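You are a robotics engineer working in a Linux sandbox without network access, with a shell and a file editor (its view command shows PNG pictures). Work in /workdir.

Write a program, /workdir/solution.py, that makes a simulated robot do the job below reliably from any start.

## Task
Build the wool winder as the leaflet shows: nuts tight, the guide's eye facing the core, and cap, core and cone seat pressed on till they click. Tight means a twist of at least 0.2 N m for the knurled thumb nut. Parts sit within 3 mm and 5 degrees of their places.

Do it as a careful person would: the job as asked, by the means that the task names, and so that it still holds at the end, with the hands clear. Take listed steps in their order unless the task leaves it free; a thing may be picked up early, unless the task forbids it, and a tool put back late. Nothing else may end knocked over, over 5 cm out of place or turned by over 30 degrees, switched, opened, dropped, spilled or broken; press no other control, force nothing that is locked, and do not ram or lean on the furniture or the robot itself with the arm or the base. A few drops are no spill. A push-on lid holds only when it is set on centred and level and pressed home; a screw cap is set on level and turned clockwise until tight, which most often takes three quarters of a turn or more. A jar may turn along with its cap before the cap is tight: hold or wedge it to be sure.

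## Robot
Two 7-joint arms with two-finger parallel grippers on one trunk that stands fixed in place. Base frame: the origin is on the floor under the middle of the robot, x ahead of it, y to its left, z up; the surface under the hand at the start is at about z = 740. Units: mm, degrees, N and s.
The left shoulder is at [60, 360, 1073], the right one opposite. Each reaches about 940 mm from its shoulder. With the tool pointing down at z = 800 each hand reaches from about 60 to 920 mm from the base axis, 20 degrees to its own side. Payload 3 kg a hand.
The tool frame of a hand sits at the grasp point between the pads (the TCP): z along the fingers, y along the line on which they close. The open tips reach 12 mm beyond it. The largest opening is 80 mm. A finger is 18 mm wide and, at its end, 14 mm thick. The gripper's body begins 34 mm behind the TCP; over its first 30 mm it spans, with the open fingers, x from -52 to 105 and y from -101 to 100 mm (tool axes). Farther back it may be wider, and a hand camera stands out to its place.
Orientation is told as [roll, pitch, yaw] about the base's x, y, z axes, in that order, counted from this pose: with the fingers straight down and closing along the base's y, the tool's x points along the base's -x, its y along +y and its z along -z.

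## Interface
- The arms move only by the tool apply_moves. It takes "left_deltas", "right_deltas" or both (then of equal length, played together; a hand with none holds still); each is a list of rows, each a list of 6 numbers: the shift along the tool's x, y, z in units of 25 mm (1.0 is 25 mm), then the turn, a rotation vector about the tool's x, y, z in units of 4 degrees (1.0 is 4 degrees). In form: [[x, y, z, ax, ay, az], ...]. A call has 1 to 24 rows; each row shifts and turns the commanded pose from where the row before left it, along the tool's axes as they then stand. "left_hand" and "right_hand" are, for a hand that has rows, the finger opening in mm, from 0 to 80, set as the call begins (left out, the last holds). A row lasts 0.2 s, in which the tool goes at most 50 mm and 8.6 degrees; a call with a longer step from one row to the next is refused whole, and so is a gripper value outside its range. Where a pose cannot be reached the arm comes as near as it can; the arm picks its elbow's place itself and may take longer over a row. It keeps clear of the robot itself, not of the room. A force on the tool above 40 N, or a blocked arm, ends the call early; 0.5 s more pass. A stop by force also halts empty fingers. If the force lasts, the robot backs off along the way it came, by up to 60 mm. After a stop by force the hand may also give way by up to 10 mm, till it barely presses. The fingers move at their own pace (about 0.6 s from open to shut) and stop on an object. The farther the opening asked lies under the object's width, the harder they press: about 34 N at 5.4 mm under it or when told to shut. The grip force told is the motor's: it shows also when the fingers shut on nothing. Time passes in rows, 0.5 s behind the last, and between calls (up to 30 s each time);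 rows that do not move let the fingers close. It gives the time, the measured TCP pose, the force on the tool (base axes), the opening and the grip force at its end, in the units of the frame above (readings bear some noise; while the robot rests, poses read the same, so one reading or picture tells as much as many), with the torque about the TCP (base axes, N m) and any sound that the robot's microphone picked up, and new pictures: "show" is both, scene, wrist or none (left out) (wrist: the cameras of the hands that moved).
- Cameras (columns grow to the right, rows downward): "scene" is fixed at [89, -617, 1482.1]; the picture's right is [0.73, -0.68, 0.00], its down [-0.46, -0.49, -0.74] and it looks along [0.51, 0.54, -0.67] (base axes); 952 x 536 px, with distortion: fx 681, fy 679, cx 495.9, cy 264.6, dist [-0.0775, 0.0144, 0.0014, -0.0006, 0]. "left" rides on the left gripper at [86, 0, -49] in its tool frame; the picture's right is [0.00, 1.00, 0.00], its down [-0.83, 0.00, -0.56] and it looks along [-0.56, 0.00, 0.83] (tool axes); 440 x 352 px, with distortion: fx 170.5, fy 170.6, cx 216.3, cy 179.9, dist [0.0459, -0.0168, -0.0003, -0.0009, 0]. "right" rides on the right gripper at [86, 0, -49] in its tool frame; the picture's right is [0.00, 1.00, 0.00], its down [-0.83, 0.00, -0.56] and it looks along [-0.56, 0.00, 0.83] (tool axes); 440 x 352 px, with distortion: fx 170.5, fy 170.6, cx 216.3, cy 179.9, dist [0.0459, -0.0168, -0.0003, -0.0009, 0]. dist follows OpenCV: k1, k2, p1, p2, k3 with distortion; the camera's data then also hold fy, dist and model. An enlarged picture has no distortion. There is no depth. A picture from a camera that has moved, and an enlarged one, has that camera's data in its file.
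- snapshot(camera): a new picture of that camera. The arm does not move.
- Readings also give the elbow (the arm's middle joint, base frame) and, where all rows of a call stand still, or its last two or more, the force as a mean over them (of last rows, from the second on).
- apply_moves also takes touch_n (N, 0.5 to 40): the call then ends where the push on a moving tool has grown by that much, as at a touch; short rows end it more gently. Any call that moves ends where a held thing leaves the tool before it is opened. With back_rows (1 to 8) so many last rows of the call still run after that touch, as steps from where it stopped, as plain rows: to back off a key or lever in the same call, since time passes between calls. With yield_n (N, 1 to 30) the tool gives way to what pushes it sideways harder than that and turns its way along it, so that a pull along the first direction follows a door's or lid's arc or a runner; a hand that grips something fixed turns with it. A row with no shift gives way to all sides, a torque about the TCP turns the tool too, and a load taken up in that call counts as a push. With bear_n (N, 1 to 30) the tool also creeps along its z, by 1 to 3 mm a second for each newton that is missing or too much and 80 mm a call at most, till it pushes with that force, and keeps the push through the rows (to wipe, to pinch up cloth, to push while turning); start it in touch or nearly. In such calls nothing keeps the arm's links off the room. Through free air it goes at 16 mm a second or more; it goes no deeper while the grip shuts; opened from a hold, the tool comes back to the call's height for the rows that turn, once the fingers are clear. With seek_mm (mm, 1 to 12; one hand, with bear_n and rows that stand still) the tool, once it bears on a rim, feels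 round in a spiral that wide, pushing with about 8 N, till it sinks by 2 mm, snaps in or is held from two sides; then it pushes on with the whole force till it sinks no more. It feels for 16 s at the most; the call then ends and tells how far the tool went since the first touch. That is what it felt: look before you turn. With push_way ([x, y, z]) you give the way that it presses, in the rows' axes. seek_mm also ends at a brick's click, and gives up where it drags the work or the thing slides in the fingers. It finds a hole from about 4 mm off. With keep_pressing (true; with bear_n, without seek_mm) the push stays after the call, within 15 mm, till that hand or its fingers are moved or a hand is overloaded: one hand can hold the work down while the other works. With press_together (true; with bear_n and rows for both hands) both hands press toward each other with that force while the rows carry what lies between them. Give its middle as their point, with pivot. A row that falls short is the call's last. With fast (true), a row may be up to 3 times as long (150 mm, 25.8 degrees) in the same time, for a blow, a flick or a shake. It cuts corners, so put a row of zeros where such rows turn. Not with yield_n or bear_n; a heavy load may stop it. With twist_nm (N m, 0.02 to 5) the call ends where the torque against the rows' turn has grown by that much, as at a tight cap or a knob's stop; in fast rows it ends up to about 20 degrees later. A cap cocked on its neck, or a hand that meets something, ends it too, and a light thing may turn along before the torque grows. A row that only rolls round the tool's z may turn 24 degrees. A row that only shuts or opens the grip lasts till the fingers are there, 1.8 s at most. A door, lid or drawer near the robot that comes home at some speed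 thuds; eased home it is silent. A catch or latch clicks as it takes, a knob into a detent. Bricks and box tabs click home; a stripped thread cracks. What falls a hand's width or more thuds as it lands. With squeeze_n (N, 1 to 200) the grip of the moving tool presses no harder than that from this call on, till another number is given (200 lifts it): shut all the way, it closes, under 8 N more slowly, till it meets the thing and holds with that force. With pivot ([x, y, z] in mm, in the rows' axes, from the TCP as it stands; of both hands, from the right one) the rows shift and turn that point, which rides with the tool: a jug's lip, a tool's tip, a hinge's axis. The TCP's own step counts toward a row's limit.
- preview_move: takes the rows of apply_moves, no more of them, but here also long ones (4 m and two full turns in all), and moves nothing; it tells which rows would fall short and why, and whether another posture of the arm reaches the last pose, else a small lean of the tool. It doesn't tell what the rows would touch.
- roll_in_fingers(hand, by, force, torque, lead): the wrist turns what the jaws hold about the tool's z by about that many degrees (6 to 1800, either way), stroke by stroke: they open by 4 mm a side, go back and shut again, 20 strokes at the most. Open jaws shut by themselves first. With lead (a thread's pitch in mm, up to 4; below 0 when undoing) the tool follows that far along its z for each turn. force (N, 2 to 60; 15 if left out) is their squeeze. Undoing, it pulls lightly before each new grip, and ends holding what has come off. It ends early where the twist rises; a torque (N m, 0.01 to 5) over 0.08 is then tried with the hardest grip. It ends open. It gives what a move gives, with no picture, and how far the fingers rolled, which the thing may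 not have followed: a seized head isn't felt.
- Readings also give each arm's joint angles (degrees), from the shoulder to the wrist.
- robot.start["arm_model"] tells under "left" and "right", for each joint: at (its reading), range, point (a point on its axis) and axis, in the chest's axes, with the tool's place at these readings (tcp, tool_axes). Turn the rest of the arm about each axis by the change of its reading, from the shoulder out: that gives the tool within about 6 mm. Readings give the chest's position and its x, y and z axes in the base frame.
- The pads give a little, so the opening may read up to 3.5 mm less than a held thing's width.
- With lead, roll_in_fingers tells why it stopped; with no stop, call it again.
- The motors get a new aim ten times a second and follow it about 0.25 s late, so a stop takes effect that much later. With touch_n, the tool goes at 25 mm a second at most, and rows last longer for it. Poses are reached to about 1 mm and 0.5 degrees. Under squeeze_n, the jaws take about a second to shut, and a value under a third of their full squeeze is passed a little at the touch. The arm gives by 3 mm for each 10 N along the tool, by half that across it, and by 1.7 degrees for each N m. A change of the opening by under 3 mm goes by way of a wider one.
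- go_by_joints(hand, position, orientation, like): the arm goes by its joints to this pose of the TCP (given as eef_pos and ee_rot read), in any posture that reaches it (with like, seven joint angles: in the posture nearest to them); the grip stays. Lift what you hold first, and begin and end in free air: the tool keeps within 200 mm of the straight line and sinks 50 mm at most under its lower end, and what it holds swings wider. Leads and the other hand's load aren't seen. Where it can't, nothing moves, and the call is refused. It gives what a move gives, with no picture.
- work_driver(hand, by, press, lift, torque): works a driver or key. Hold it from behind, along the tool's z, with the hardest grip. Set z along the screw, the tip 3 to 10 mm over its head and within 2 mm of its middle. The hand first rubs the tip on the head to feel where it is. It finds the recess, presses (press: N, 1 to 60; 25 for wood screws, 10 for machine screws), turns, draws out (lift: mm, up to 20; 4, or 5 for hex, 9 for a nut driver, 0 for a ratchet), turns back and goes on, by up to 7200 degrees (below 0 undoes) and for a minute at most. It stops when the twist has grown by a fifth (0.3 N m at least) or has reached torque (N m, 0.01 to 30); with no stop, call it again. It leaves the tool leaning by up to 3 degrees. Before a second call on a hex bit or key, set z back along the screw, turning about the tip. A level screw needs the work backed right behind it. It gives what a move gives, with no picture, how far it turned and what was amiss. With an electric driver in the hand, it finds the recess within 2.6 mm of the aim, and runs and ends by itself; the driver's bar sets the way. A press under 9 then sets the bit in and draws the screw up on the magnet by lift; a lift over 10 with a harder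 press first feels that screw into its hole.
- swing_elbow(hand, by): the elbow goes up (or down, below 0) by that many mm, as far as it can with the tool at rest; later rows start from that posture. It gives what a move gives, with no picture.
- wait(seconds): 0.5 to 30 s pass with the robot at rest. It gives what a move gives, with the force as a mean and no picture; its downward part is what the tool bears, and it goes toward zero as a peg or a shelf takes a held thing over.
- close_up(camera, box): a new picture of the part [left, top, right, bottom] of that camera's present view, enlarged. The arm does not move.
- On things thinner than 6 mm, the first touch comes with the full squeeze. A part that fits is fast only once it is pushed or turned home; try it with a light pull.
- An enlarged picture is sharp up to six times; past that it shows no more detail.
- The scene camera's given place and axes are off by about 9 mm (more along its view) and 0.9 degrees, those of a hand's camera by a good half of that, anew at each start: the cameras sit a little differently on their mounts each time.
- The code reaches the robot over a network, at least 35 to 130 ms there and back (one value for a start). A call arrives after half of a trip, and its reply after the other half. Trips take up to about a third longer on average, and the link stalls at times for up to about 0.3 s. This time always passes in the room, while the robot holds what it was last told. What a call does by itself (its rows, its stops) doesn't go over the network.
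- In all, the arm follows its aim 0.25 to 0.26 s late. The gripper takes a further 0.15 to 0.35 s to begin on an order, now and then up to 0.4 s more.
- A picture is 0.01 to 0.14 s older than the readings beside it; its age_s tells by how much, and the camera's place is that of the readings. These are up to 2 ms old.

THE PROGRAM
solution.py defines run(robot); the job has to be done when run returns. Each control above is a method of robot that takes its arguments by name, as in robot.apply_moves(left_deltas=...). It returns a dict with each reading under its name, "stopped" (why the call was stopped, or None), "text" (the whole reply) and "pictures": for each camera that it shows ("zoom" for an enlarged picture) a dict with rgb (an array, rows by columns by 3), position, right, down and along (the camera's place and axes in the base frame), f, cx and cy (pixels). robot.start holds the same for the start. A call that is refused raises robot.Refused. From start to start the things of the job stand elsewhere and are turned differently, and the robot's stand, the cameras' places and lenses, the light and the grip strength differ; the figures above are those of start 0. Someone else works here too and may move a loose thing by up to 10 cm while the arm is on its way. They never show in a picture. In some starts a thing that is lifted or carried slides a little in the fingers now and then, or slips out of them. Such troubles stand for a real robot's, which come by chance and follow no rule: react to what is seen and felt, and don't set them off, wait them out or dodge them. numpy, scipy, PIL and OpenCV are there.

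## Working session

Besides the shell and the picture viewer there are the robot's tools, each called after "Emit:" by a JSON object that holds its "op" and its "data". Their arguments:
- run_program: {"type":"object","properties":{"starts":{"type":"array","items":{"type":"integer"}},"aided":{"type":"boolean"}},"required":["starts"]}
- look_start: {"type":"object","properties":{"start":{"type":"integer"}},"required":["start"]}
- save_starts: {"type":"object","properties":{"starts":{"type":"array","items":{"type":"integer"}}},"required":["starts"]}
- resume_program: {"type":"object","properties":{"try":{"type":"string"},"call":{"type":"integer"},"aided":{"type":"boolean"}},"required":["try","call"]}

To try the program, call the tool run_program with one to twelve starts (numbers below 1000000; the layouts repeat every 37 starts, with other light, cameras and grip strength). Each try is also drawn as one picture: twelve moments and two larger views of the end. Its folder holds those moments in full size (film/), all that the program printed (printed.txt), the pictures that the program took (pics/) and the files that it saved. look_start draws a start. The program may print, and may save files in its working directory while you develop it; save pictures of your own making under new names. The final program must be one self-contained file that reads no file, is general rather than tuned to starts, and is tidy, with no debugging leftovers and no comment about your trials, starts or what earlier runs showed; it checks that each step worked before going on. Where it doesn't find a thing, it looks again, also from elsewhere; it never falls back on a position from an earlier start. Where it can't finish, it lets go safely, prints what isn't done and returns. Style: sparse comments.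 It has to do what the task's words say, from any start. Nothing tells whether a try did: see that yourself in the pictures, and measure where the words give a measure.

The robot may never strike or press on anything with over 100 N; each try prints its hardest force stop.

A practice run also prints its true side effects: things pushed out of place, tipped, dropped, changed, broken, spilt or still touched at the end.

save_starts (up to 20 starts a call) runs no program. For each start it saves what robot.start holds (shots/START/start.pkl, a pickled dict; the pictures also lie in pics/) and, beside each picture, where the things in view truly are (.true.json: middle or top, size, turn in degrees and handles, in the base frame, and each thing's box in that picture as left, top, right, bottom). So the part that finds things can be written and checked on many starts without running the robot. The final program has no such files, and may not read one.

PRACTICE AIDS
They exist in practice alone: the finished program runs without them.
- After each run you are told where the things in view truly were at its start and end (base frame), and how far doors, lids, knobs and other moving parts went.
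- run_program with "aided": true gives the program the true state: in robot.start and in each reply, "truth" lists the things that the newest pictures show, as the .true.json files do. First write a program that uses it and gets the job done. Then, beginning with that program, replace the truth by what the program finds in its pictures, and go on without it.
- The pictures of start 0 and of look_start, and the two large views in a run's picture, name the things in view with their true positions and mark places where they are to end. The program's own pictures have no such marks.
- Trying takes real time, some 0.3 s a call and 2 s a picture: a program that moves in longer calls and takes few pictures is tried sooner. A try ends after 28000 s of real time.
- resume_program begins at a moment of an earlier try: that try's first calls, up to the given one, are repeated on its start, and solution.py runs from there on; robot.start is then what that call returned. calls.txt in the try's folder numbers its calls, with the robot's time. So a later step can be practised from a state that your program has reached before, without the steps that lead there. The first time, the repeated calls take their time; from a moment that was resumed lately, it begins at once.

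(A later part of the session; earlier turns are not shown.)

```bash
cd /workdir/dev; sed -n 1,420p m_job.py
```

```text
# ---------------------------------------------------------------- grips

Grips = namedtuple('Grips', 'p R width cost')
Move = namedtuple('Move', 'arm grip width goal seat then', defaults=(None, None, None))
LEANS = (0, 8, 16, 24, 32, 40, 48, 56, 65, 75, 90, 105, 120, 135, 150, 165, 180)
SLACK = 12.0
NUT_GRIP = 17.0
TIGHT = (0.3, 0.23)
ROCKING = (-12, 12)
SURE, LIKELY, DOUBTFUL = 0.45, 0.35, 0.27
PROBES = ((0, 0), (0, 0), (2, 0), (-2, 0), (0, 1.5), (0, -1.5), (4, 0), (-4, 0), (2, 2), (-2, -2), (2, -2), (-2, 2))
DRAGS = at_height(polygon(45, 16), 0)
PATIENCE = 22


def slanting_grips():
    """Grips askew across the cover, for when it leans with one long edge on something."""
    rows, (_, half, middle) = [], COVER.corners.max(0) - COVER.middle
    for u, skew, lean, depth, end in itertools.product(range(-48, 145, 4), np.arange(-27.5, 28, 5), (-8, 0, 8),
                                                       (1.5, 2.5, 3.5), (0, 180)):
        R = turn([skew, 0, 0]) @ turn([0, lean, 0]) @ rot_z(end) @ TOOL_DOWN
        edge = abs(np.array([0, half, np.copysign(middle, skew)]) @ R[:, 2])
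        if 2 * edge + depth < 20:
            cost = abs(u - COVER.mass[0]) / 50 + abs(skew) / 20 + 3.5 - depth
            rows.append(([u, 0, middle] + R[:, 2] * (edge + depth - 12), R, 51.0, cost))
    return Grips(*map(np.array, zip(*rows)))


@functools.lru_cache(None)
def grips_of(kind, twist):
    """All the tool poses, in the part's frame, in which the pads hold it and nothing else meets it."""
    if kind is COVER and twist:
        return slanting_grips()
    cloud, columns = thinned(kind.cloud, 4.5), []
    for rank, hold in enumerate(kind.holds):
        heights = np.arange(hold.z0 - 8, hold.z1 + 9, np.clip((hold.z1 - hold.z0) // 5, 1, 3))
        lean, z, off = (x.ravel() for x in np.meshgrid(np.unique(np.outer((1, -1), LEANS))[1:], heights, (0, 4, 7, 10)))
        R = Rotation.from_euler('y', lean[:, None], degrees=True).as_matrix() @ TOOL_DOWN
        p = np.c_[off * np.sign(lean), 0 * z, z]
        line = (at_height(np.zeros((40, 2)), 0) + np.outer(np.linspace(hold.z0, hold.z1, 40), UP) - p[:, None]) @ R
        contact = ((abs(line[..., 0]) < 7.5) & (abs(line[..., 2] - 1.75) < 8.75)).mean(1) * (hold.z1 - hold.z0)
        cost = 1.5 * rank + np.maximum(min(hold.z1 - hold.z0, 13) - contact, 0) / 5 + off / 8
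        cost -= 0.01 * (z - hold.z1) * np.cos(np.radians(lean))
        keep = (contact > 3.2) & ((off == 0) | (abs(abs(lean) - 90) < 70))
        p, R, cost, free = p[keep], R[keep], cost[keep], None
        for angle in np.add(hold.turns, twist * kind.round):
            at, Q = Pose([*hold.at, 0], rot_z(angle))(p), rot_z(angle) @ R
            if free is None or not kind.round:
                x, y, z = ((cloud - at[:, None]) @ Q).transpose(2, 0, 1)
                free = ~((abs(x) < 11) & (z < 13) & (abs(y) > hold.width / 2 + 1.2)
                         | (z < np.where(abs(x) < 26, -31, -42)) & (x > -60)).any(1)
                hiding = ((x > 25) & (z < -25) & (abs(y) < 12)).any(1)
            columns.append((at[free], Q[free], np.full(free.sum(), hold.width), (cost + 2 * hiding)[free]))
    return Grips(*map(np.concatenate, zip(*columns)))


def lean_of(R):
    return np.degrees(np.arccos(np.clip(-R[..., 2, 2], -1, 1)))


class Planner:
    """Chooses an arm and a grip with which a thing can be taken where it lies and let go at one of some goals."""

    TIPS = np.array([(x, y, 12) for x in (-9, 9) for y in (-14, -1, 1, 14)], float)
    BODY = np.array([(x, y, -34) for x in (-22, 22) for y in (-100, -50, 0, 50, 100)] + [(115, 0, -44)], float)

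    def __init__(self, world, thing, without=(), twist=0):
        self.world, self.thing = world, thing
        self.grips, self.terrain = grips_of(thing.kind, twist), world.terrain(thing, *without)

    def costs(self, arm, pose, index, lean=58.0, give=0.0):
        p, R = pose(self.grips.p[index]), pose.R @ self.grips.R[index]
        cost = np.where(lean_of(R) < lean, (lean_of(R) / 18) ** 2 + arm.strain(p, R, give), np.inf)
        easy = np.isfinite(cost)
        tips = self.TIPS + np.sign(self.TIPS * [0, 1, 0]) * (self.grips.width[index][easy, None, None] + SLACK) / 2
        points = np.concatenate([tips, np.broadcast_to(self.BODY, (len(tips), *self.BODY.shape))], 1)
        gap, roomy = (self.terrain.gap(x @ R[easy].transpose(0, 2, 1) + p[easy, None])
                      for x in (points, tips + np.sign(tips) * [4, 4, 0]))
        cost[easy] += np.where(gap > 0.9, np.maximum(3 - gap, 0) / 3 + 0.8 * (roomy < 0), np.inf)
        return cost, arm.posture(p, R)[1]

    def taking(self, arm, pose, give=0.0):
        """The costs of all grips on the thing where it lies, more for those like one that has failed."""
        cost, roll = self.costs(arm, pose, slice(None), give=give)
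        easy = np.isfinite(cost)
        p, R = pose(self.grips.p[easy]), pose.R @ self.grips.R[easy]
        gap = self.terrain.gap(arm.wrist(p, R), True) if easy.any() else 0
        cost[easy] += np.where(gap > 0, np.maximum(25 - gap, 0) / 8, np.inf)
        for miss in self.world.misses:
            cost[easy] += 2 * ((R * miss.R).sum((1, 2)) > 2.75) * (np.linalg.norm(p - miss.p, axis=1) < 30)
        return cost, roll

    def clear(self, arm, tool, width):
        cloud, way = hand_cloud(min(width + SLACK, 80)), [backed(tool, by) for by in (0, 13, 40)]
        return (self.terrain.gap(arm.wrist(*stacked(way)), True).min() > 0
                and all(self.terrain.gap(pose(cloud)) > 0.9 for pose in way))

    def choose(self, arms, goals, lean=58.0, limit=99.0, give=0.0, start=None):
        """The cheapest move; goals are poses with their own costs."""
        grips, start, tried = self.grips, start or self.thing.pose, {}
        taking = [self.taking(arm, start, give) for arm in arms]
        for bound in (1.5, 4.0, 30.0):
            rows = []
            for a, (arm, (cost, roll)) in enumerate(zip(arms, taking)):
                index = np.flatnonzero(cost + grips.cost < bound)
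                here = arm.posture(arm.aim.p, arm.aim.R)[1]
                first = (cost + grips.cost + abs(roll - here) / 250)[index] + norm(arm.aim.p - start.p) / 1500
                for g, (goal, extra) in enumerate(goals):
                    last, end = self.costs(arm, goal, index, lean)
                    total = first + last + extra + abs(end - roll[index]) / 150
                    rows.append(np.c_[total, np.full((len(index), 2), (a, g)), index][total < limit])
            rows = np.vstack(rows)
            for total, *choice in rows[rows[:, 0].argsort()]:
                a, g, i = map(int, choice)
                if total > bound + 2.5 or len(tried) > 2500:
                    break
                grip, width = Pose(grips.p[i], grips.R[i]), grips.width[i]
                for key, tool in (((a, i), start @ grip), ((a, i, g), goals[g][0] @ grip)):
                    if key not in tried:
                        tried[key] = self.clear(arms[a], tool, width)
                    if not tried[key]:
                        break
                else:
                    tools = [start @ grip, goals[g][0] @ grip]
                    if self.reaches(arms[a], tools, tried):
                        return Move(arms[a], grip.inv, width, goals[g][0])
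        return None

    def choose_pair(self, arms):
        """A move in which one hand takes the thing and the other then takes it over, from its top."""
        grips, start, tried, options = self.grips, self.thing.pose, {}, []
        upright = np.flatnonzero(lean_of(grips.R) < 10)
        upright = upright[grips.cost[upright].argsort()][:400]
        for arm in arms:
            cost = self.taking(arm, start)[0] + grips.cost
            order = cost.argsort()[:np.isfinite(cost).sum()]
            sorts = np.c_[grips.p[order, 2], grips.R[order, 2, 2], grips.R[order, 2, 0], grips.width[order]]
            for i in order[np.sort(np.unique(sorts.round(2), axis=0, return_index=True)[1])][:60]:
                first, width = Pose(grips.p[i], grips.R[i]), grips.width[i]
                if self.clear(arm, start @ first, width):
                    cloud = first(np.r_[fingers(width).cloud(4), fingers(width).corners, PALM.cloud(20)])
                    for k in upright:
                        second = Pose(grips.p[k], grips.R[k])
                        bodies = fingers(grips.width[k]), fingers(grips.width[k] + SLACK), PALM
                        if all(body.distance(second.inv(cloud)).min() > 3.2 for body in bodies):
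                            then = Move(self.world.other(arm), second.inv, grips.width[k])
                            options.append((cost[i] + grips.cost[k], Move(arm, first.inv, width, then=then)))
                            break
        return next((move for _, move in sorted(options, key=by_first)
                     if self.reaches(move.arm, [start @ move.grip.inv], tried)), None)

    def place(self, arm, goals):
        """The cheapest goal for a thing that is held already."""
        options = []
        for goal, extra in goals:
            tool = goal @ arm.grip.inv
            cost = extra + arm.strain(tool.p, tool.R) + arm.effort(tool)
            if np.isfinite(cost) and self.clear(arm, tool.raised(6), arm.held_width):
                options.append((cost, goal))
        return min(options, key=by_first)[1] if options else None

    def reaches(self, arm, tools, tried):
        for tool in tools:
            key = (arm.side, *np.round(tool.p / 15), *np.round(tool.R.ravel() * 8))
            if key not in tried and (lean_of(tool.R) > 20 or arm.strain(tool.p, tool.R) > 1):
                self.world.park(self.world.other(arm))
                tried[key] = arm.would_reach(tool.raised(60), tool)
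            if not tried.get(key, True):
                return False
        return True


# ---------------------------------------------------------------- the job

class Job:
    def __init__(self, robot):
        self.robot, self.world, self.seats = robot, World(robot), leaflet_steps()
        self.lost, self.tries, self.clicks = None, 0, 0
        self.failures = Trouble, robot.Refused, ValueError, cv2.error

    def seated(self, kind):
        return next(seat.thing for seat in self.seats if seat.kind is kind)

    def spot(self, seat):
        return self.world.base.pose @ Pose([*seat.at, seat.height])

    def turns(self, seat):
        """The first of the turns about the upright in which a part fits its seat, and the step between them."""
        kind = seat.kind
        if kind not in KEYED:
            return 0, 15 if kind.round else kind.period
        mate, step = KEYED[kind]
        yaw = self.seated(mate).pose.yaw - self.world.base.pose.yaw
        return (180 - step * (0.5 + yaw / TOOTH[mate]) if kind in TOOTH else yaw), step

    def goals(self, seat):
        kind, (first, step) = seat.kind, self.turns(seat)
        poses = [self.spot(seat).raised(seat.drop) @ Pose(R=rot_z(first + a)) for a in range(0, 360, step)]
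        if kind.flips and seat.thing is None:
            poses += [pose @ Pose(UP * kind.height, turn([180, 0, 0])) for pose in poses]
        return [(pose, (kind is CRANK) * angle_between(pose.R[:, 0], -self.world.base.pose.R[:, 0]) / 60)
                for pose in poses]

    def free_spots(self, thing, rest=None, tilts=(0,)):
        """Poses in which a thing could be let go on the bare table, where both arms reach."""
        kind, terrain = thing.kind, self.world.terrain(thing)
        if kind is COVER:
            stand, goals = self.world.parts(STAND)[0].pose.raised(14), []
            for shift, end, flip, tilt in itertools.product((0, -26, 26), (0, 180), (0, 180), (0, -20, 20)):
                pose = kind.resting(rot_z(end) @ turn([flip + tilt, 0, 0]), 0)
                pose = pose.shifted(((kind.middle + [shift, 0, 0]) - pose(kind.middle)) * [1, 1, 0])
                goals.append((stand @ pose, (abs(shift) + abs(tilt)) / 15))
            return goals
        spots = at_height(list(itertools.product(range(380, 720, 20), range(-300, 301, 20))), TABLE)
        inside = [cv2.pointPolygonTest(np.float32(self.world.table), tuple(spot[:2]), True) for spot in spots]
        spare = np.minimum(terrain.room(spots), inside) - np.ptp(kind.corners, axis=0).max() / 2
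        far = np.max([np.linalg.norm(spots - arm.shoulder, axis=1) for arm in self.world.arms], 0)
        cost = (np.maximum(55 - spare, 0) / 10 + np.maximum(far - 770, 0) / 15 + 99 * (spare < 12)
                + np.linalg.norm(spots - thing.centre, axis=1) / 400)
        if thing.hinders:
            cost += np.maximum(400 - np.linalg.norm(spots - thing.hinders.centre, axis=1), 0) / 20
        goals = []
        for _ in range(3):
            i = cost.argmin()
            for yaw, tilt, flip in itertools.product(range(0, 360, 30), tilts, (0, 180)[:1 + kind.flips]):
                pose = kind.resting(rot_z(yaw) @ turn([0, tilt + flip, 0]) @ (kind.rests[0] if rest is None else rest))
                goals.append((pose.shifted((spots[i] - pose(kind.middle)) * [1, 1, 0]), cost[i] - cost.min()))
            cost[np.linalg.norm(spots - spots[i], axis=1) < 90] += 50
        return goals

    # finding

    def forget(self, thing):
        self.lost = thing
        if thing.seat:
            thing.seat.thing, thing.seat.done = None, False
        self.world.things.remove(thing)

    def loose(self, kind):
        """A thing of this kind that is yet to be fitted."""
        world = self.world
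        for effort in range(5):
            things = [thing for thing in world.parts() if thing.seat is None and kind in thing.scores]
            if things:
                return max(things, key=lambda thing: thing.scores[kind] - max(thing.scores.values())
                           - 0.001 * norm(thing.centre - world.base.centre) / 100)
            for thing in world.parts():
                unsure = effort > 1 and thing.scores[thing.kind] < 2 and thing.kind not in (COVER, GUIDE)
                if thing.seat is None and (unsure or effort and thing.kind in alikes(kind)):
                    self.forget(thing)
            world.search(kind, effort)
        self.tries += PATIENCE // 2
        raise Trouble(f'no {kind.name} is in sight')

    # taking and letting go

    def plan(self, thing, seat, arms):
        """A move straight to the seat or, failing that, to a spot from which it is easier."""
        planner = Planner(self.world, thing)
        move = seat and planner.choose(arms, self.goals(seat), 1.0 if seat.finish == 'screw' else 34.0, 12.0)
        if move:
            return move._replace(seat=seat)
        kind, spots = thing.kind, self.free_spots(thing)
        rocking = self.free_spots(thing, tilts=ROCKING) if kind in (SPACER, CAP, SPRING, NUT) else spots
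        return (self.fetch(thing, arms, spots) or planner.choose(arms, rocking) or planner.choose_pair(arms)
                or self.detour(planner, arms, rocking))

    def fetch(self, thing, arms, spots, without=()):
        """A move to one of these spots, if need be close to the wrist's limit."""
        for give, twist in ((0, 0), (20, 0), (20, 5), (20, 10), (45, 0)):
            move = Planner(self.world, thing, without, twist).choose(arms, spots, give=give)
            if move:
                return move
        return None

    def detour(self, planner, arms, upright):
        """A move that lays a fallen thing where it can be stood up."""
        thing = planner.thing
        rests = [turn([0, a, 0]) for a in (90, -90)] if thing.kind.round else [thing.pose.R]
        for pose, _ in (goal for rest in rests for goal in self.free_spots(thing, rest)):
            tilted = [pose.turned(pose.R[:, 1] * a, pose(thing.kind.middle)) for a in ROCKING * thing.kind.round]
            move = planner.choose(arms, [(pose, 0)] + [(goal.raised(1.5), 3) for goal in tilted])
            if move and planner.choose(self.world.arms, upright, start=pose):
                return move
        return planner.choose(arms, self.free_spots(thing, thing.pose.R))

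    def make_room(self, thing):
        """Moves away a loose part that keeps the hands from a thing; tells whether there was one."""
        world, spots = self.world, self.free_spots(thing) + self.free_spots(thing, thing.pose.R)
        gaps = {other: norm(other.centre - thing.centre) for other in world.parts() if not other.seat}
        others = [other for other in sorted(gaps, key=gaps.get) if other is not thing and gaps[other] < 400]
        for count, other in enumerate(others, 1):
            if self.fetch(thing, world.arms, spots, others[:count]):
                other.hinders = thing
                self.put_aside(other)
                return True
        return False

    def drag(self, thing):
        """Draws a thing that no grip fits toward the open, with the shut fingertips on its top."""
        world, terrain, body = self.world, self.world.terrain(thing), thing.pose(thing.kind.cloud)
        ways = body + DRAGS[:, None] * np.array([0.3, 0.6, 1])[:, None, None, None]
        bumps = (terrain.near[terrain.cells(ways)] > ways[..., 2] + 2).mean((0, 2))
        room = np.minimum(terrain.room(ways[-1], body[:, 2].min() + 3), 35).mean(1)
        outward = np.linalg.norm(thing.centre + DRAGS - [500, 0, TABLE], axis=1)
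        shift = DRAGS[(200 * bumps - room + outward / 30).argmin()]
        top = thing.pose(thing.kind.mass)
        top[2] = body[np.linalg.norm((body - top)[:, :2], axis=1) < 15, 2].max()
        arm, tool = self.fingertips(terrain, top + np.outer((0.15, 0.65, 1.15), shift), 0, range(-60, 61, 12))
        note('drag', thing.kind.name, arm.side, top, shift)
        world.travel(arm, backed(tool, 45), 0)
        arm.go(backed(tool, 12), mm=12)
        if not arm.go(backed(tool, -6), mm=2, touch_n=4):
            arm.go(arm.pose.shifted(shift), mm=5, bear_n=6, **arm.downward)
            thing.pose = thing.pose.shifted(shift)
        arm.go([arm.pose.raised(5), backed(arm.pose.raised(5), 40)], mm=20)

    def fingertips(self, terrain, points, gap, pitches=(0,)):
        """An arm and its pose with the shut fingertips at the first of these points, with room at all of them."""
        options = []
        for arm, yaw, pitch in itertools.product(self.world.arms, range(0, 360, 15), pitches):
            tools = [pointing_down(point + UP * (15 if pitch else 12), yaw, pitch) for point in points]
            cost = arm.strain(*stacked(tools)).max() + arm.effort(tools[0]) + abs(pitch) / 10
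            if np.isfinite(cost) and all(terrain.gap(np.r_[tool(hand_cloud(2 * gap)), arm.wrist(tool.p, tool.R)]) > gap
                                         for tool in tools + [backed(tools[0], 20)]):
                options.append((cost, arm, tools[0]))
        if not options:
            raise Trouble('no fingertip can get there')
        return min(options, key=by_first)[1:]

    def put_aside(self, thing):
        move = self.take(thing)
        if move:
            self.set_down(move.arm, move.goal)

    def take(self, thing, seat=None):
        """Takes a thing for a seat; gives the move, or None if the thing turns out to be of another kind."""
        world, kind = self.world, seat.kind if seat else thing.kind
        for _ in range(3):
            if not world.lies_plainly(thing) and not thing.views and not world.study(thing):
                break
            if kind not in thing.scores:
                return None
            thing.kind = kind
            move = self.plan(thing, seat, world.arms)
            if move is None:
                if seat and self.make_room(thing):
                    continue
                if self.tries > 2 and world.level(thing.centre) != TABLE + 7 and np.ptp(thing.corners[:, 2]) < 60:
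                    with contextlib.suppress(Trouble):
                        self.drag(thing)
                break
            world.travel(move.arm, backed(thing.pose @ move.grip.inv, 42), max(move.width + SLACK + 8, 50))
            if world.examine(move.arm.look(thing.corners, 13), thing):
                move = thing.kind is kind and self.plan(thing, seat, [move.arm])
                if move:
                    return self.grasp(thing, move)
            elif thing.views or not world.study(thing):
                break
        self.forget(thing)
        raise Trouble(f'the {kind.name} could not be taken')

    def grasp(self, thing, move):
        arm, tool = move.arm, thing.pose @ move.grip.inv
        note('grasp', arm.side, thing.kind.name, 'tcp in part', move.grip.inv.p, 'lean', lean_of(tool.R), 'roll',
             arm.posture(tool.p, tool.R), 'q7', arm.joints[6])
        if norm(tool.inv(arm.aim.p)[:2]) > 3 or norm(turn_of(tool.R.T @ arm.aim.R)) > 4:
            self.world.travel(arm, backed(tool, 42), move.width + SLACK)
        arm.rebase()
        arm.go(backed(tool, 28), move.width + SLACK, mm=14)
        thing.views, thing.taken_from = [], thing.pose
        self.close_on(thing, move)
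        if thing.seat:
            thing.seat.thing, thing.seat.done, thing.seat = None, False, None
        return move

    def close_on(self, thing, move):
        arm, pose = move.arm, thing.pose
        tool = pose @ move.grip.inv
        self.world.misses.append(tool)
        touched = not arm.go(tool, mm=5, touch_n=12)
        if norm(arm.pose.p - tool.p) > 6 or touched and tool.inv(arm.pose.p)[2] < -1.5:
            raise Trouble(f'the arm met something at the {thing.kind.name}')
        if touched:
            arm.go(backed(arm.pose, 1))
        arm.pause(opening=0, squeeze_n=200)
        note('  shut', arm.width, 'error', arm.pose.p - tool.p, 'force', arm.force)
        if not max(move.width - 5, 2) < arm.width < move.width + 1.8:
            arm.pause(opening=move.width + SLACK)
            raise Trouble(f'the fingers did not get the {thing.kind.name}')
        self.world.misses.pop()
        arm.load, arm.held_width = thing, arm.width
        arm.grip = move.grip.shifted((arm.pose.inv(pose.p) - move.grip.p) * [1, 0, 1])

    def feel_load(self, arm, view, depth_known=False):
        """Fits how the load sits in the fingers."""
        kind, tool = arm.load.kind, view.hand[1]
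        pose, ways = tool @ arm.grip, tool.R.T[::2] * [[1], [not depth_known]]
        spreads = (0.4, 0.25, 0.1 if depth_known else 0.8, 0.3, 1.2, 1.5 if kind.round else 0.7)
        self.world.shade([view], arm.load)
        fits, expected = [], len(Edges(view, kind.shape, pose).points) + 1
        for tilt, radius in ((0, 0.8), (24, 9.0), (72, 16.0)):
            poses = [pose.turned(tool.R[:, 1] * a, tool.p) for a in range(-tilt, tilt + 1, 4)]
            found = refine([view], kind, snap(view, kind, poses, radius, ways), spreads, tool.R)
            toll = bool(tilt) * (0.06 + 0.005 * min(norm(turn_of(found.R @ pose.R.T)), 20))
            shown = min(1.2 * len(Edges(view, kind.shape, found).points) / expected, 1)
            fits.append((support([view], kind, found) * shown ** 0.5 - toll, found))
            fit, found = max(fits, key=by_first)
            if tilt and fit > 0.3 * kind.clarity:
                note('  load', [round(float(f), 2) for f, _ in fits], (found(kind.middle) - pose(kind.middle)) @ tool.R,
                     turn_of(found.R @ pose.R.T) @ tool.R)
                arm.grip, arm.load.pose = tool.inv @ found, found
                return
        note('  load unseen', [round(float(f), 2) for f, _ in fits])

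    def bring(self, arm, pose):
        """Moves the load to a pose nearby, making up for what the arm lacks."""
        tool = pose @ arm.grip.inv
```

```bash
cd /workdir/dev; sed -n 420,790p m_job.py
```

```text
        tool = pose @ arm.grip.inv
        arm.go(tool, mm=20)
        for _ in range(2):
            if norm((arm.pose.p - tool.p)[:2]) > 0.45 or norm(turn_of(tool.R.T @ arm.pose.R)) > 0.5:
                arm.rebase()
                arm.go(tool)

    def lower(self, arm, height, force=7.0, step=4.0):
        """Lowers the load's middle to a height or till it touches; gives how much is left."""
        arm.go(arm.aim.raised(height - arm.load.centre[2]), mm=step, touch_n=force)
        return arm.load.centre[2] - height

    def let_go(self, arm, back=42.0):
        arm.load = None
        arm.pause(opening=arm.held_width + SLACK)
        above = arm.pose.raised(12 * (lean_of(arm.pose.R) < 35))
        arm.go([above, backed(above, back - above.inv(arm.pose.p)[2])], mm=16)

    def set_down(self, arm, goal=None):
        thing = arm.load
        goal = goal or Planner(self.world, thing).place(arm, self.free_spots(thing)) or thing.taken_from
        self.world.travel(arm, goal.raised(15) @ arm.grip.inv)
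        self.feel_load(arm, arm.look(thing.corners))
        self.bring(arm, goal.raised(10))
        self.lower(arm, goal(thing.kind.middle)[2] - 4, 4.0)
        note('set down', thing.kind.name, thing.centre)
        self.let_go(arm)
        thing.pose = goal.shifted((thing.centre - goal(thing.kind.middle)) * [1, 1, 0])

    def meet(self, arm, seconds, opening, apart=0.0):
        """Brings the hands face to face over the table; seconds are the other one's choices in this one's frame."""
        world, other, terrain, options = self.world, self.world.other(arm), self.world.terrain(), []
        cloud = thinned(np.r_[hand_cloud(arm.width), arm.grip(arm.load.kind.cloud)], 11)
        for second in seconds:
            both = np.r_[cloud, second(thinned(hand_cloud(80), 11))]
            facing = swing(unit(UP - second.axis), [0, -arm.sign, 0])
            for x, y, spin in itertools.product((430, 500, 570), (-100, 0, 100), range(0, 360, 30)):
                tool = Pose([x, y, TABLE], turn([0, spin, 0]) @ facing)
                wrists = [hand.wrist(pose.p, pose.R) for hand, pose in ((arm, tool), (other, tool @ second))]
                tool = tool.raised(20 - terrain.gap(np.vstack([tool(both), *wrists]), True))
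                tools = (tool, backed(tool @ second, apart))
                cost = sum(20 * hand.strain(pose.p, pose.R) + 12 * hand.effort(pose) + lean_of(pose.R)
                           for hand, pose in zip((arm, other), tools))
                options.append((cost + tool.p[2], tools))
        for cost, (tool, second) in sorted(options, key=by_first)[:40]:
            aside = [tool.shifted((0, 110 * arm.sign, 0))] * int(arm.sign * (arm.aim.p[1] - tool.p[1]) < 110)
            aside = [pose.raised(max(20 - terrain.gap(pose(cloud), True), 0)) for pose in aside]
            if np.isfinite(cost) and arm.would_reach(*aside, tool) and other.would_reach(backed(second, 60), second):
                note('meeting', tool.p, tool.axis, tool.R[:, 0], second.p, second.axis, second.R[:, 0], len(aside))
                for pose in aside:
                    world.travel(arm, pose)
                world.travel(other, backed(second, 60 * bool(apart)), opening, alone=False)
                return world.travel(arm, tool, alone=False)
        raise Trouble('the hands cannot meet')

    def hand_over(self, giver, move):
        """Turns a thing over by passing it to the other hand."""
        thing, taker = giver.load, move.arm
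        self.meet(giver, [giver.grip @ move.grip.inv], move.width + SLACK, 40)
        self.feel_load(giver, giver.look(thing.corners))
        taker.rebase()
        taker.go(backed(thing.pose @ move.grip.inv, 28), mm=14)
        self.close_on(thing, move)
        self.let_go(giver, 90)

    # fitting

    def aim(self, arm, seat, goal, check=True):
        """Looks past the load at its seat and the parts there, and gives the pose in which it will fit."""
        world, thing, kind = self.world, arm.load, seat.kind
        tool = goal.raised(seat.entry + 11 - seat.height - seat.drop) @ arm.grip.inv
        way, spare = (world.base.pose.R[:, 1], 50) if kind is COVER else (unit(tool.R[:, 0] * [1, 1, 0]), 16)
        aside = tool.shifted(-way * (((goal(kind.corners) - goal.p) @ way).max() + spare))
        usable = np.isfinite(arm.strain(aside.p, aside.R)) and world.terrain().gap(
            aside(np.r_[hand_cloud(arm.width), arm.grip(kind.cloud)])) > 4
        world.travel(arm, aside if usable else tool)
        beneath = [other for other in self.seats if other.thing and not self.locked(other) and seat.covers(other)
                   and (kind is COVER or other.at == seat.at)]
        top = self.spot(seat).raised(seat.entry - seat.height).p
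        view = arm.look(np.r_[thing.corners, [top, top - 25 * UP] + [other.thing.centre for other in beneath]], 14)
        self.feel_load(arm, view)
        shift = np.zeros(3)
        if usable:
            world.shade([view], Thing(CAP, Pose(top)), [world.base])
            shift = refine([view], BASE, arm.base, (0.7, 0.7, 0.01, 0.001, 0.001, 0.001)).p - arm.base.p
        note('  base shift', usable, shift)
        if kind in KEYED:
            self.verify(view, self.seated(KEYED[kind][0]))
        doubtful = [other for other in beneath if check and (self.verify(view, other.thing) or 1) < DOUBTFUL]
        if doubtful:
            self.inspect(doubtful)
            return self.aim(arm, seat, goal, False)
        return self.nearest(seat, thing.pose).shifted(shift + arm.base.p - world.base.pose.p)

    def nearest(self, seat, pose):
        goal = min((goal for goal, _ in self.goals(seat)), key=lambda goal: norm(turn_of(goal.R.T @ pose.R)))
        free = seat.kind.round and seat.kind not in KEYED
        return Pose(goal.p, swing(pose.axis, goal.axis) @ pose.R) if free else goal

    def verify(self, view, thing):
        """How well a picture shows a thing on its seat; None if it cannot tell."""
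        kind = thing.kind
        view.blockers = []
        whole = len(Edges(view, kind.shape, thing.pose).points)
        self.world.shade([view], thing)
        if len(Edges(view, kind.shape, thing.pose).points) < max(20, 0.3 * whole):
            return None
        span = TOOTH[kind] - 1 if kind is WHITE_GEAR else kind.period if kind.round else 18  # its hexagon is too faint
        start = snap(view, kind, spins(kind, thing.pose, 1.5, span), 1.5)
        pose = refine([view], kind, start, (0.7, 0.7, 0.7, 0.2, 0.2, 3))
        fit = support([view], kind, pose) / kind.clarity
        note('  verify', kind.name, fit, pose.p - thing.pose.p, 'turn', wrap(pose.yaw - thing.pose.yaw))
        if fit > LIKELY:
            thing.pose = Pose(thing.pose.p, rot_z(pose.yaw - thing.pose.yaw) @ thing.pose.R)
        return fit

    def insert(self, arm, seat, goal):
        thing, kind = arm.load, seat.kind
        middle = goal(kind.middle)[2]
        self.bring(arm, goal.raised(seat.entry + 5 - seat.height - seat.drop))
        depth = {'screw': 7.0, 'press': 6.0}.get(seat.finish, 2.0)
        step = KEYED[kind][1] if kind in KEYED else 0
        wiggles = iter(step * np.array([1, -2, 3, -4, 5]) / 6)
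        for _ in range(9):
            left = self.lower(arm, middle - 1.5 * (not seat.drop)) - 1.5 * (not seat.drop)
            note('  lowered', left, 'force', arm.force, 'off', (thing.pose.p - goal.p)[:2])
            if left < depth:
                return
            arm.seek()
            before, left = left, thing.centre[2] - middle
            note('  sought', left, 'force', arm.force, 'off', (thing.pose.p - goal.p)[:2], arm.text.split('\n')[0][:150])
            if norm((thing.centre - goal(kind.middle))[:2]) > 5.8:
                break
            if left < depth:
                return
            if left > before - 1.5:
                angle = next(wiggles, None) if step and left < 14 else None
                if angle is None:
                    break
                arm.go([arm.pose.raised(3), goal.raised(left + 3).turned(UP * (wrap(thing.pose.yaw - goal.yaw) + angle))
                        @ arm.grip.inv])
        arm.go(arm.pose.raised(seat.entry + 12 - seat.height - left), mm=10)
        raise Trouble(f'the {kind.name} did not go on')

    def plug(self, arm, seat, goal):
        """Feels for the guide's socket with light touches, since a push would slide its eye in the fingers."""
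        thing, depth = arm.load, seat.entry - seat.height
        for offset in PROBES:
            self.bring(arm, goal.raised(depth + 6).shifted(arm.aim.R[:, :2] @ offset))
            left = self.lower(arm, goal(GUIDE.middle)[2] - 1.5, 4.0, 1.1) - 1.5
            note('  plug', offset, left, 'force', arm.force, 'off', (thing.pose.p - goal.p)[:2])
            if left < 5 and norm((thing.pose.p - goal.p)[:2]) < 6:
                return
            on_rim = abs(left - depth) < 5
            arm.grip = arm.pose.inv @ thing.pose.raised((depth - left) * on_rim)
            arm.go(arm.aim.raised(max(depth - left, 0) + 6), mm=10)
            self.feel_load(arm, arm.look(thing.corners), on_rim)
        raise Trouble('the yarn guide did not go in')

    def fit(self, seat):
        thing = self.loose(seat.kind)
        move = self.take(thing, seat)
        if move is None:
            return
        arm, goal = move.arm, move.goal
        if move.then:
            self.hand_over(arm, move.then)
            arm = move.then.arm
            goal = Planner(self.world, thing).place(arm, self.goals(seat)) if seat.kind is GUIDE else None
        if not goal or not (move.seat or move.then):
            return self.set_down(arm, goal)
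        if seat.kind is PLATTER:
            self.read_socket(arm)
            goal = self.nearest(seat, goal @ move.grip.inv @ arm.grip)
        goal = self.aim(arm, seat, goal)
        clicks = arm.clicks
        (self.plug if seat.kind is GUIDE else self.insert)(arm, seat, goal)
        for _ in range(3 * (seat.kind is COVER)):  # one end may hang on its stud's shoulder
            arm.seek()
            note('  settled', thing.centre[2] - goal(COVER.middle)[2], arm.text.split('\n')[0][:150])
            if thing.centre[2] - goal(COVER.middle)[2] < 1:
                break
        above = thing.centre[2] - goal(seat.kind.middle)[2] if seat.finish else -seat.drop
        turned = wrap(thing.pose.yaw - goal.yaw) * seat.kind.round
        self.let_go(arm)
        thing.pose, thing.seat, seat.thing = goal.raised(above).turned(UP * turned), seat, thing
        seat.done = seat.finish is None or seat.finish == 'press' and arm.clicks > clicks
        if (self.verify(arm.look(thing.corners), thing) or 0) < SURE:
            self.inspect([seat])

    def inspect(self, seats):
        """Looks, from several sides if need be, whether the parts on these seats are there."""
        views = []
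        for thing in [seat.thing for seat in seats if seat.thing]:
            fits, own = [self.verify(view, thing) for view in views if view.scale(thing.centre) > 2.5], []
            while max(fits := list(filter(None, fits)), default=0) < SURE and len(own) < (3 if fits else 1):
                own.append(self.world.visit(thing.centre, 160, 60, seen_from=own, pitches=(20, 35, 0), thing=thing))
                fits.append(self.verify(own[-1], thing))
            views += own
            if fits and max(fits) < SURE and np.mean(fits) < LIKELY:
                self.forget(thing)
                raise Trouble(f'the {thing.kind.name} is not on its seat')

    def read_socket(self, arm):
        """Shows the platter's underside to the other hand, to learn how its hexagon is turned."""
        other, thing, upright = self.world.other(arm), arm.load, arm.aim
        turns = [arm.grip.R @ rot_z(a) @ turn([0, 16, 0]) for a in range(0, 360, 90)]
        self.meet(arm, [Pose(arm.grip.p - R @ (170 * LENS.axis + LENS.p), R) for R in turns], 80)
        view = other.look(thing.corners, 6)
        pose = refine([view], PLATTER, snap(view, PLATTER, [thing.pose], 8.0, view.pose.R.T[:2]), (2, 2, 2, 3, 3, 3))
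        turns = spins(SOCKET_RIM, pose, 1.0)
        fits = [support([view], SOCKET_RIM, snap(view, SOCKET_RIM, [p], 1.0, view.pose.R.T[:2])) for p in turns]
        pose = refine([view], SOCKET_RIM, turns[int(np.argmax(fits))], (1, 1, 1, 2, 2, 2))
        note('socket', support([view], PLATTER, pose), max(fits), np.median(fits), pose.p - thing.pose.p)
        arm.grip = arm.grip @ Pose(R=rot_z((thing.pose.inv @ pose).yaw))
        self.world.park(other)
        self.world.travel(arm, Pose(arm.aim.p, upright.R))

    def press(self, seat):
        """Presses a part home with the shut fingertips."""
        world, thing = self.world, seat.thing
        home = self.spot(seat).p
        arm, tool = self.fingertips(world.terrain(thing), [home + UP * thing.kind.height], 4)
        world.travel(arm, tool.raised(thing.pose.p[2] - home[2] + 8))
        arm.pause(opening=0)
        clicks = arm.clicks
        for force in (30, 38):
            arm.go(tool.raised(-14), mm=1.5, touch_n=force)
            above = arm.pose.p[2] - tool.p[2]
            note('  pressed', above, arm.force, [x for x in arm.text.split('\n') if 'heard' in x])
            arm.go(tool.raised(30), mm=20)
            if above < -3:
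                self.forget(thing)
                raise Trouble(f'the {thing.kind.name} is not on its seat')
            if arm.clicks > clicks:
                break
        if arm.clicks <= clicks and above > 2:
            raise Trouble(f'the {thing.kind.name} did not click')
        thing.pose, seat.done = Pose(home, thing.pose.R), True

    def sweep(self, seat):
        """The arm that can turn farthest on a nut in one stroke, and the turns between which it can."""
        terrain, options, yaws = self.world.terrain(), [], np.arange(-180, 180, 4)
        tools = [pointing_down(self.spot(seat).p + UP * NUT_GRIP, yaw) for yaw in yaws]
        clear = np.array([terrain.gap(np.r_[tool.shifted((5, 5, 0))(HAND_CLOUD), tool.shifted((-5, 5, 0))(HAND_CLOUD),
                                            tool.shifted((0, -7, 0))(HAND_CLOUD)]) > 4 for tool in tools])
        for arm in self.world.arms:
            free = clear & (arm.strain(*stacked(tools)) < 2.2)
            for ok, run in itertools.groupby((arm.sign * arm.posture(*stacked(tools))[1]).argsort(), free.__getitem__):
                run = list(run)
                if ok:
                    span = 4 * len(run) - 4
                    options.append((span - 12 * arm.effort(tools[run[-1]]), arm, yaws[run[-1]], span))
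        return max(options, key=by_first)[1:]

    def screw(self, seat):
        """Runs a nut down in long strokes with a light grip, and tries it with the hardest where it gets stiff."""
        thing, (arm, yaw, span) = seat.thing, self.sweep(seat)
        note('screw', arm.side, yaw, span, thing.pose.p - self.spot(seat).p)
        width, home, strokes = NUT.holds[0].width, self.spot(seat), int(3400 / span)

        def turn_back():
            turned = wrap(yaw - arm.pose.yaw + 10) + 170
            thing.pose = thing.pose.raised(-min(turned / 360, thing.pose.p[2] - home.p[2]))
            note('  stroke', turned, 'z', arm.pose.p[2] - TABLE - NUT_GRIP, 'w', arm.width, arm.force, arm.torque, arm.stopped)
            arm.pause(opening=width + 7, squeeze_n=200)
            arm.roll(-turned)
            arm.go(pointing_down(thing.pose.p + UP * NUT_GRIP, yaw))

        self.world.travel(arm, pointing_down(thing.pose.p + UP * (NUT_GRIP + 25), yaw), width + SLACK)
        arm.go(arm.aim.raised(-25), mm=5, touch_n=10)
        for stroke in range(strokes):
            arm.pause(opening=0, squeeze_n=12)
            arm.go(arm.aim.raised(-span / 360))
            running = arm.roll(span, twist_nm=0.1)
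            turn_back()
            for torque in TIGHT * (not running or stroke == strokes - 1):
                if arm.tighten(min(span, 100), torque):
                    arm.go(backed(arm.pose, 42), mm=20)
                    thing.pose, seat.done = home, True
                    return
                turn_back()
        raise Trouble('the nut is not tight yet')

    def recover(self, trouble):
        """Frees the hands after a step that went wrong."""
        for arm in self.world.arms:
            arm.rebase()
            if arm.load and isinstance(trouble, Slipped):
                thing, arm.load = arm.load, None
                self.forget(thing)
            if not arm.load and self.world.terrain().gap(arm.pose(hand_cloud(arm.width)), True) < 20:
                arm.go(backed(arm.pose, 45), mm=15)
        if isinstance(trouble, Blocked):
            for arm in self.world.arms:
                high = arm.pose.raised(max(TABLE + 270 - arm.pose.p[2], 0))
                arm.go([high, high.shifted((min(640 - high.p[0], 0), 0, 0))], mm=30)
                arm.unwind()

    def step(self):
        """Does the next thing that the job needs; tells whether there was any."""
        world = self.world
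        clicks, self.clicks = self.clicks, sum(arm.clicks for arm in world.arms)
        for seat in self.seats:
            seat.done &= seat.finish != 'press' or self.clicks >= clicks  # a pop: one of them has come loose
        holding = [arm for arm in world.arms if arm.load]
        seat = next((seat for seat in self.seats if not seat.done), None)
        wound = [arm for arm in world.arms if arm.wound and norm(arm.pose.p - arm.park.p) > 40]
        if not world.surveyed:
            world.survey(self.tries)
        elif holding:
            self.set_down(holding[0])
        elif wound:
            world.park(wound[0])
        elif self.lost and world.lacks(self.lost.kind):
            thing, self.lost = self.lost, None
            world.search(thing.kind, near=thing.centre)
        elif seat is None:
            self.inspect([seat for seat in self.seats if not self.locked(seat)])
            for arm in world.arms:
                world.park(arm)
            return False
        elif seat.thing:
            getattr(self, seat.finish)(seat)
        elif above := [other for other in self.seats if other.thing and other.covers(seat)]:
            self.put_aside(above[-1].thing)
        else:
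            self.fit(seat)
        return True

    def locked(self, seat):
        return any((other.finish == 'screw' and other.thing or other.finish and other.done)
                   and (other is seat or other.covers(seat)) for other in self.seats)

    def build(self):
        trouble, record = None, 0
        while self.tries < PATIENCE:
            try:
                if trouble:
                    self.recover(trouble)
                trouble = None
                if not self.step():
                    return
            except self.failures as error:
                trouble = error
                note('TROUBLE', repr(trouble), [(a.side, a.pose.p, a.stopped) for a in self.world.arms])
            done = sum(seat.done for seat in self.seats)
            self.tries, record = (0, done) if done > record else (self.tries + 1, record)
        self.give_up(trouble)

    def give_up(self, trouble):
        with contextlib.suppress(*self.failures):
            self.recover(trouble)
        for arm in self.world.arms:
            with contextlib.suppress(*self.failures):
                if arm.load:
                    self.set_down(arm)
            with contextlib.suppress(*self.failures):
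                if arm.load:
                    self.lower(arm, TABLE, 4.0)
                    self.let_go(arm)
                self.world.park(arm)
        left = [seat.kind.name for seat in self.seats if not seat.done]
        print(f'Stopped: {trouble or "too many steps"}. Not done:', ', '.join(left) or 'the last check')


def run(robot):
    Job(robot).build()
```

```bash
cd /workdir/dev; sed -n 312,432p m_world.py; cat tr.sh; ls /workdir/tries 2>/dev/null | tail -15; ls /workdir
```

```text
    def vantage(self, arms, centre, distance, seen_from=(), pitches=(0, 20, -18), facing=None, thing=None):
        """An arm and a pose for it whose camera sees a point, from a new side."""
        terrain, cloud, options = self.terrain(), thinned(hand_cloud(80), 11), []
        for arm, yaw, pitch, far in itertools.product(arms, range(0, 360, 20), pitches, (1, 1.35, 1.8)):
            R = pointing_down(centre, yaw, pitch).R
            sight = R @ LENS.axis
            tool = Pose(centre - sight * distance * far - R @ LENS.p, R)
            cost = arm.strain(tool.p, R) + 4 * (far - 1) + 0.3 * (pitch != pitches[0]) + arm.effort(tool)
            if np.isfinite(cost) and terrain.gap(np.r_[tool(cloud), arm.wrist(tool.p, R)], True) > 10:
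                cost += sum(max(55 - angle_between(sight, centre - view.pose.p), 0) / 5 for view in seen_from)
                cost += 0 if facing is None else abs(wrap(yaw - facing)) / 12
                if thing:
                    cost += 6 * (1 - self.openness(thing, tool(LENS.p)))
                else:
                    cost += 4 * (terrain.gap(centre - np.outer(np.arange(40, distance, 3), sight)) < 0)
                options.append((cost, arm, tool))
        if not options:
            raise Trouble('no camera can get there')
        return min(options, key=by_first)[1:]

    def visit(self, centre, distance, radius, arms=None, **options):
        arm, tool = self.vantage(arms or [arm for arm in self.arms if not arm.load], centre, distance, **options)
        self.travel(arm, tool, 80)
        return arm.look(centre[None], radius)

    # looking

    def blockers(self, thing, eye, without=()):
        """The shapes and poses of the things that may hide a thing from an eye."""
        others = [other for other in self.things if other.kind.colours and other is not thing and other not in without]
        centres, radii = np.array([other.centre for other in others]), [other.kind.radius for other in others]
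        ray = thing.centre + np.outer(np.linspace(0, 1, 25), eye - thing.centre)
        near = np.linalg.norm(ray[:, None] - centres, axis=2).min(0) - radii < thing.kind.radius
        return [(other.kind.shape, other.pose) for other in itertools.compress(others, near)]

    def shade(self, views, thing, without=()):
        for view in views:
            view.blockers = [view.hand] + self.blockers(thing, view.pose.p, without)
        return views

    def openness(self, thing, eye):
        """The share of a thing's edges that no other thing hides from an eye."""
        points = thing.pose(thing.kind.shape.edges(thing.pose.inv(eye))[0][::4])
        hidden = [shape.hides(pose.inv(points), pose.inv(eye)) for shape, pose in self.blockers(thing, eye)]
        return 1 - np.any(hidden, 0).mean()

    def overview(self, attempt):
        """Pictures of the whole table, from other places at each attempt."""
        views, shift = [], ((0, 0), (70, -70), (-85, 60), (130, 20), (0, -140))[attempt % 5]
        for arm in self.arms:
            pictures = []
            for x, z, pitch, lefts in ((500, 1130, 24, (10, 218)), (600, 1080, 0, (20, 200))):
                tool = pointing_down([0, 0, 0], 0, pitch)
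                tool = tool.shifted([x + shift[0], (290 + shift[1]) * arm.sign, z] - tool(LENS.p))
                self.travel(arm, tool, 80, alone=False)
                pictures += [arm.picture((left, 60, left + 220, 236)) for left in lefts]
            if arm.base is None:
                arm.camera.balance(pictures)
            self.park(arm)
            views += pictures
        return views

    def calibrate(self, arm, views, base):
        """Fits the place of the hand's camera, and the base's, to pictures of the base from several sides."""
        outline = base(at_height(BASE_OUTLINE, PLATE))
        views = [view for view in views if view.camera is arm.camera]
        for u, yaw in ((20, 60), (60, -20), (120, -100), (50, -170)):
            centre = base([90 + arm.sign * (u - 90), -20, PLATE])
            views.append(self.visit(centre, 235, 135, [arm], pitches=(8, 0, 20), facing=arm.sign * yaw))
        used = [view for view in views if view.shows(np.r_[outline, [base.p]]) > 0.3]

        def fit(views, shape, reaches, x=None):
            def place(x):
                arm.camera.mount = x[:7]
                for view in views:
                    view.update()
                return base.turned(x[10:]).shifted(x[7:10])

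            x = adjust(views, shape, place, (8, 8, 8, 1, 1, 1, 0.3, 20, 20, 0.2, 0.02, 0.02, 3), reaches, x)
            return x, place(x)

        bare = [view.showing(view.mask('table')) for view in used]
        x, _ = fit(bare, Shape().outline(BASE_OUTLINE, PLATE / 2, 60), (24, 16, 10, 6, 4))
        _, arm.base = fit(used, BASE.shape, (5, 3.5, 2.5, 1.6, 1.1, 0.8, 0.6), x)
        for view in views:
            view.update()
        if support(used, BASE, arm.base) < 0.45:
            raise Trouble(f'the {arm.side} camera does not make out the base')
        return views

    def find_base(self, views):
        ends = find_plate(views, BASE, BASE_OUTLINE, PLATE, lambda view: view.mask('blue'))
        blue, label = Plan(views, PLATE, lambda view: view.mask('blue')), patch(*at_height(LABEL, 0)[[0, 1, 3, 2]], 3)
        self.base = Thing(BASE, min(ends, key=lambda pose: blue.share[blue.cells(pose(label))].mean()))

    def find_leaflet(self, views):
        self.table = table_outline(views)
        leaflet = Plan(views, 0, lambda view: ~view.mask('table')).match(
            rectangle(-210, 210, 0, 25), rectangle(-235, 235, -18, 10), np.arange(-111, -68, 3))
        if leaflet is None:
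            raise Trouble('the leaflet is not in sight')
        self.things = [self.base, Thing(LEAFLET, leaflet), Thing(WALL, leaflet)]

    def find_holders(self, views):
        """The cover on its stand and the guide in its rack."""
        ends = find_plate(views, RACK, rectangle(-30, 30, -20, 147), 7, lambda view: view.mask('wood', 'yellow'))
        self.rack = Thing(RACK, max((settle(views, RACK, pose) for pose in ends), key=by_first)[1])
        guides = [self.rack.pose @ Pose([0, 0, 8], rot_z(a)) for a in (0, 90)]
        guide = Thing(GUIDE, max(guides, key=lambda pose: support(views, GUIDE, pose)))
        ends = find_plate(views, COVER, COVER_OUTLINE, 6, lambda view: view.mask('plain') & ~self.covered(view)[0], 14)
        cover = max((settle(views, COVER, pose) for pose in ends), key=by_first)[1]
        self.things += [self.rack, guide, Thing(STAND, cover.raised(-14)), Thing(COVER, cover)]

    def find_cover(self, views, effort):
        """Looks for the cover, which may lie on other things and lean."""
        signs, fits = {}, []
        for view in views:
            (known, outside), (_, tone, bluish) = self.covered(view), view.sorted
            white = view.mask('plain') & (tone > 0.8) & ~bluish & ~outside
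            signs[view] = np.float32(np.where(white, 1 - 0.6 * known, -1) * ~view.silhouette(*view.hand))
#!/bin/bash
# tr.sh run [max]: the troubles of a run in short
grep -E "DROP|TROUBLE|search|study|comb|drag|set down|meeting|settled" /workdir/runs/$1/notes.txt | grep -v purpose | sed -E 's/ \(\(left.*//; s/TROUBLE Trouble//; s/ [0-9]+s\]/]/; s/ +/ /g; s/\((thumb nut|tension disc|axle cap|spacer|tension spring|crank|core|platter|yarn guide|cone seat|yellow gear) (-?[0-9.]+)\)/\2/g; s/(\.[0-9])[0-9]/\1/g; s/clock.*//' | awk '{k=$0; sub(/^\[[0-9]+\] /,"",k); if (k ~ /^search/) {printf "s%s ", $NF} else print $0}' | cut -c1-140 | head -${2:-30}
__pycache__
dev
pics
runs
shots
solution.py
start0
```

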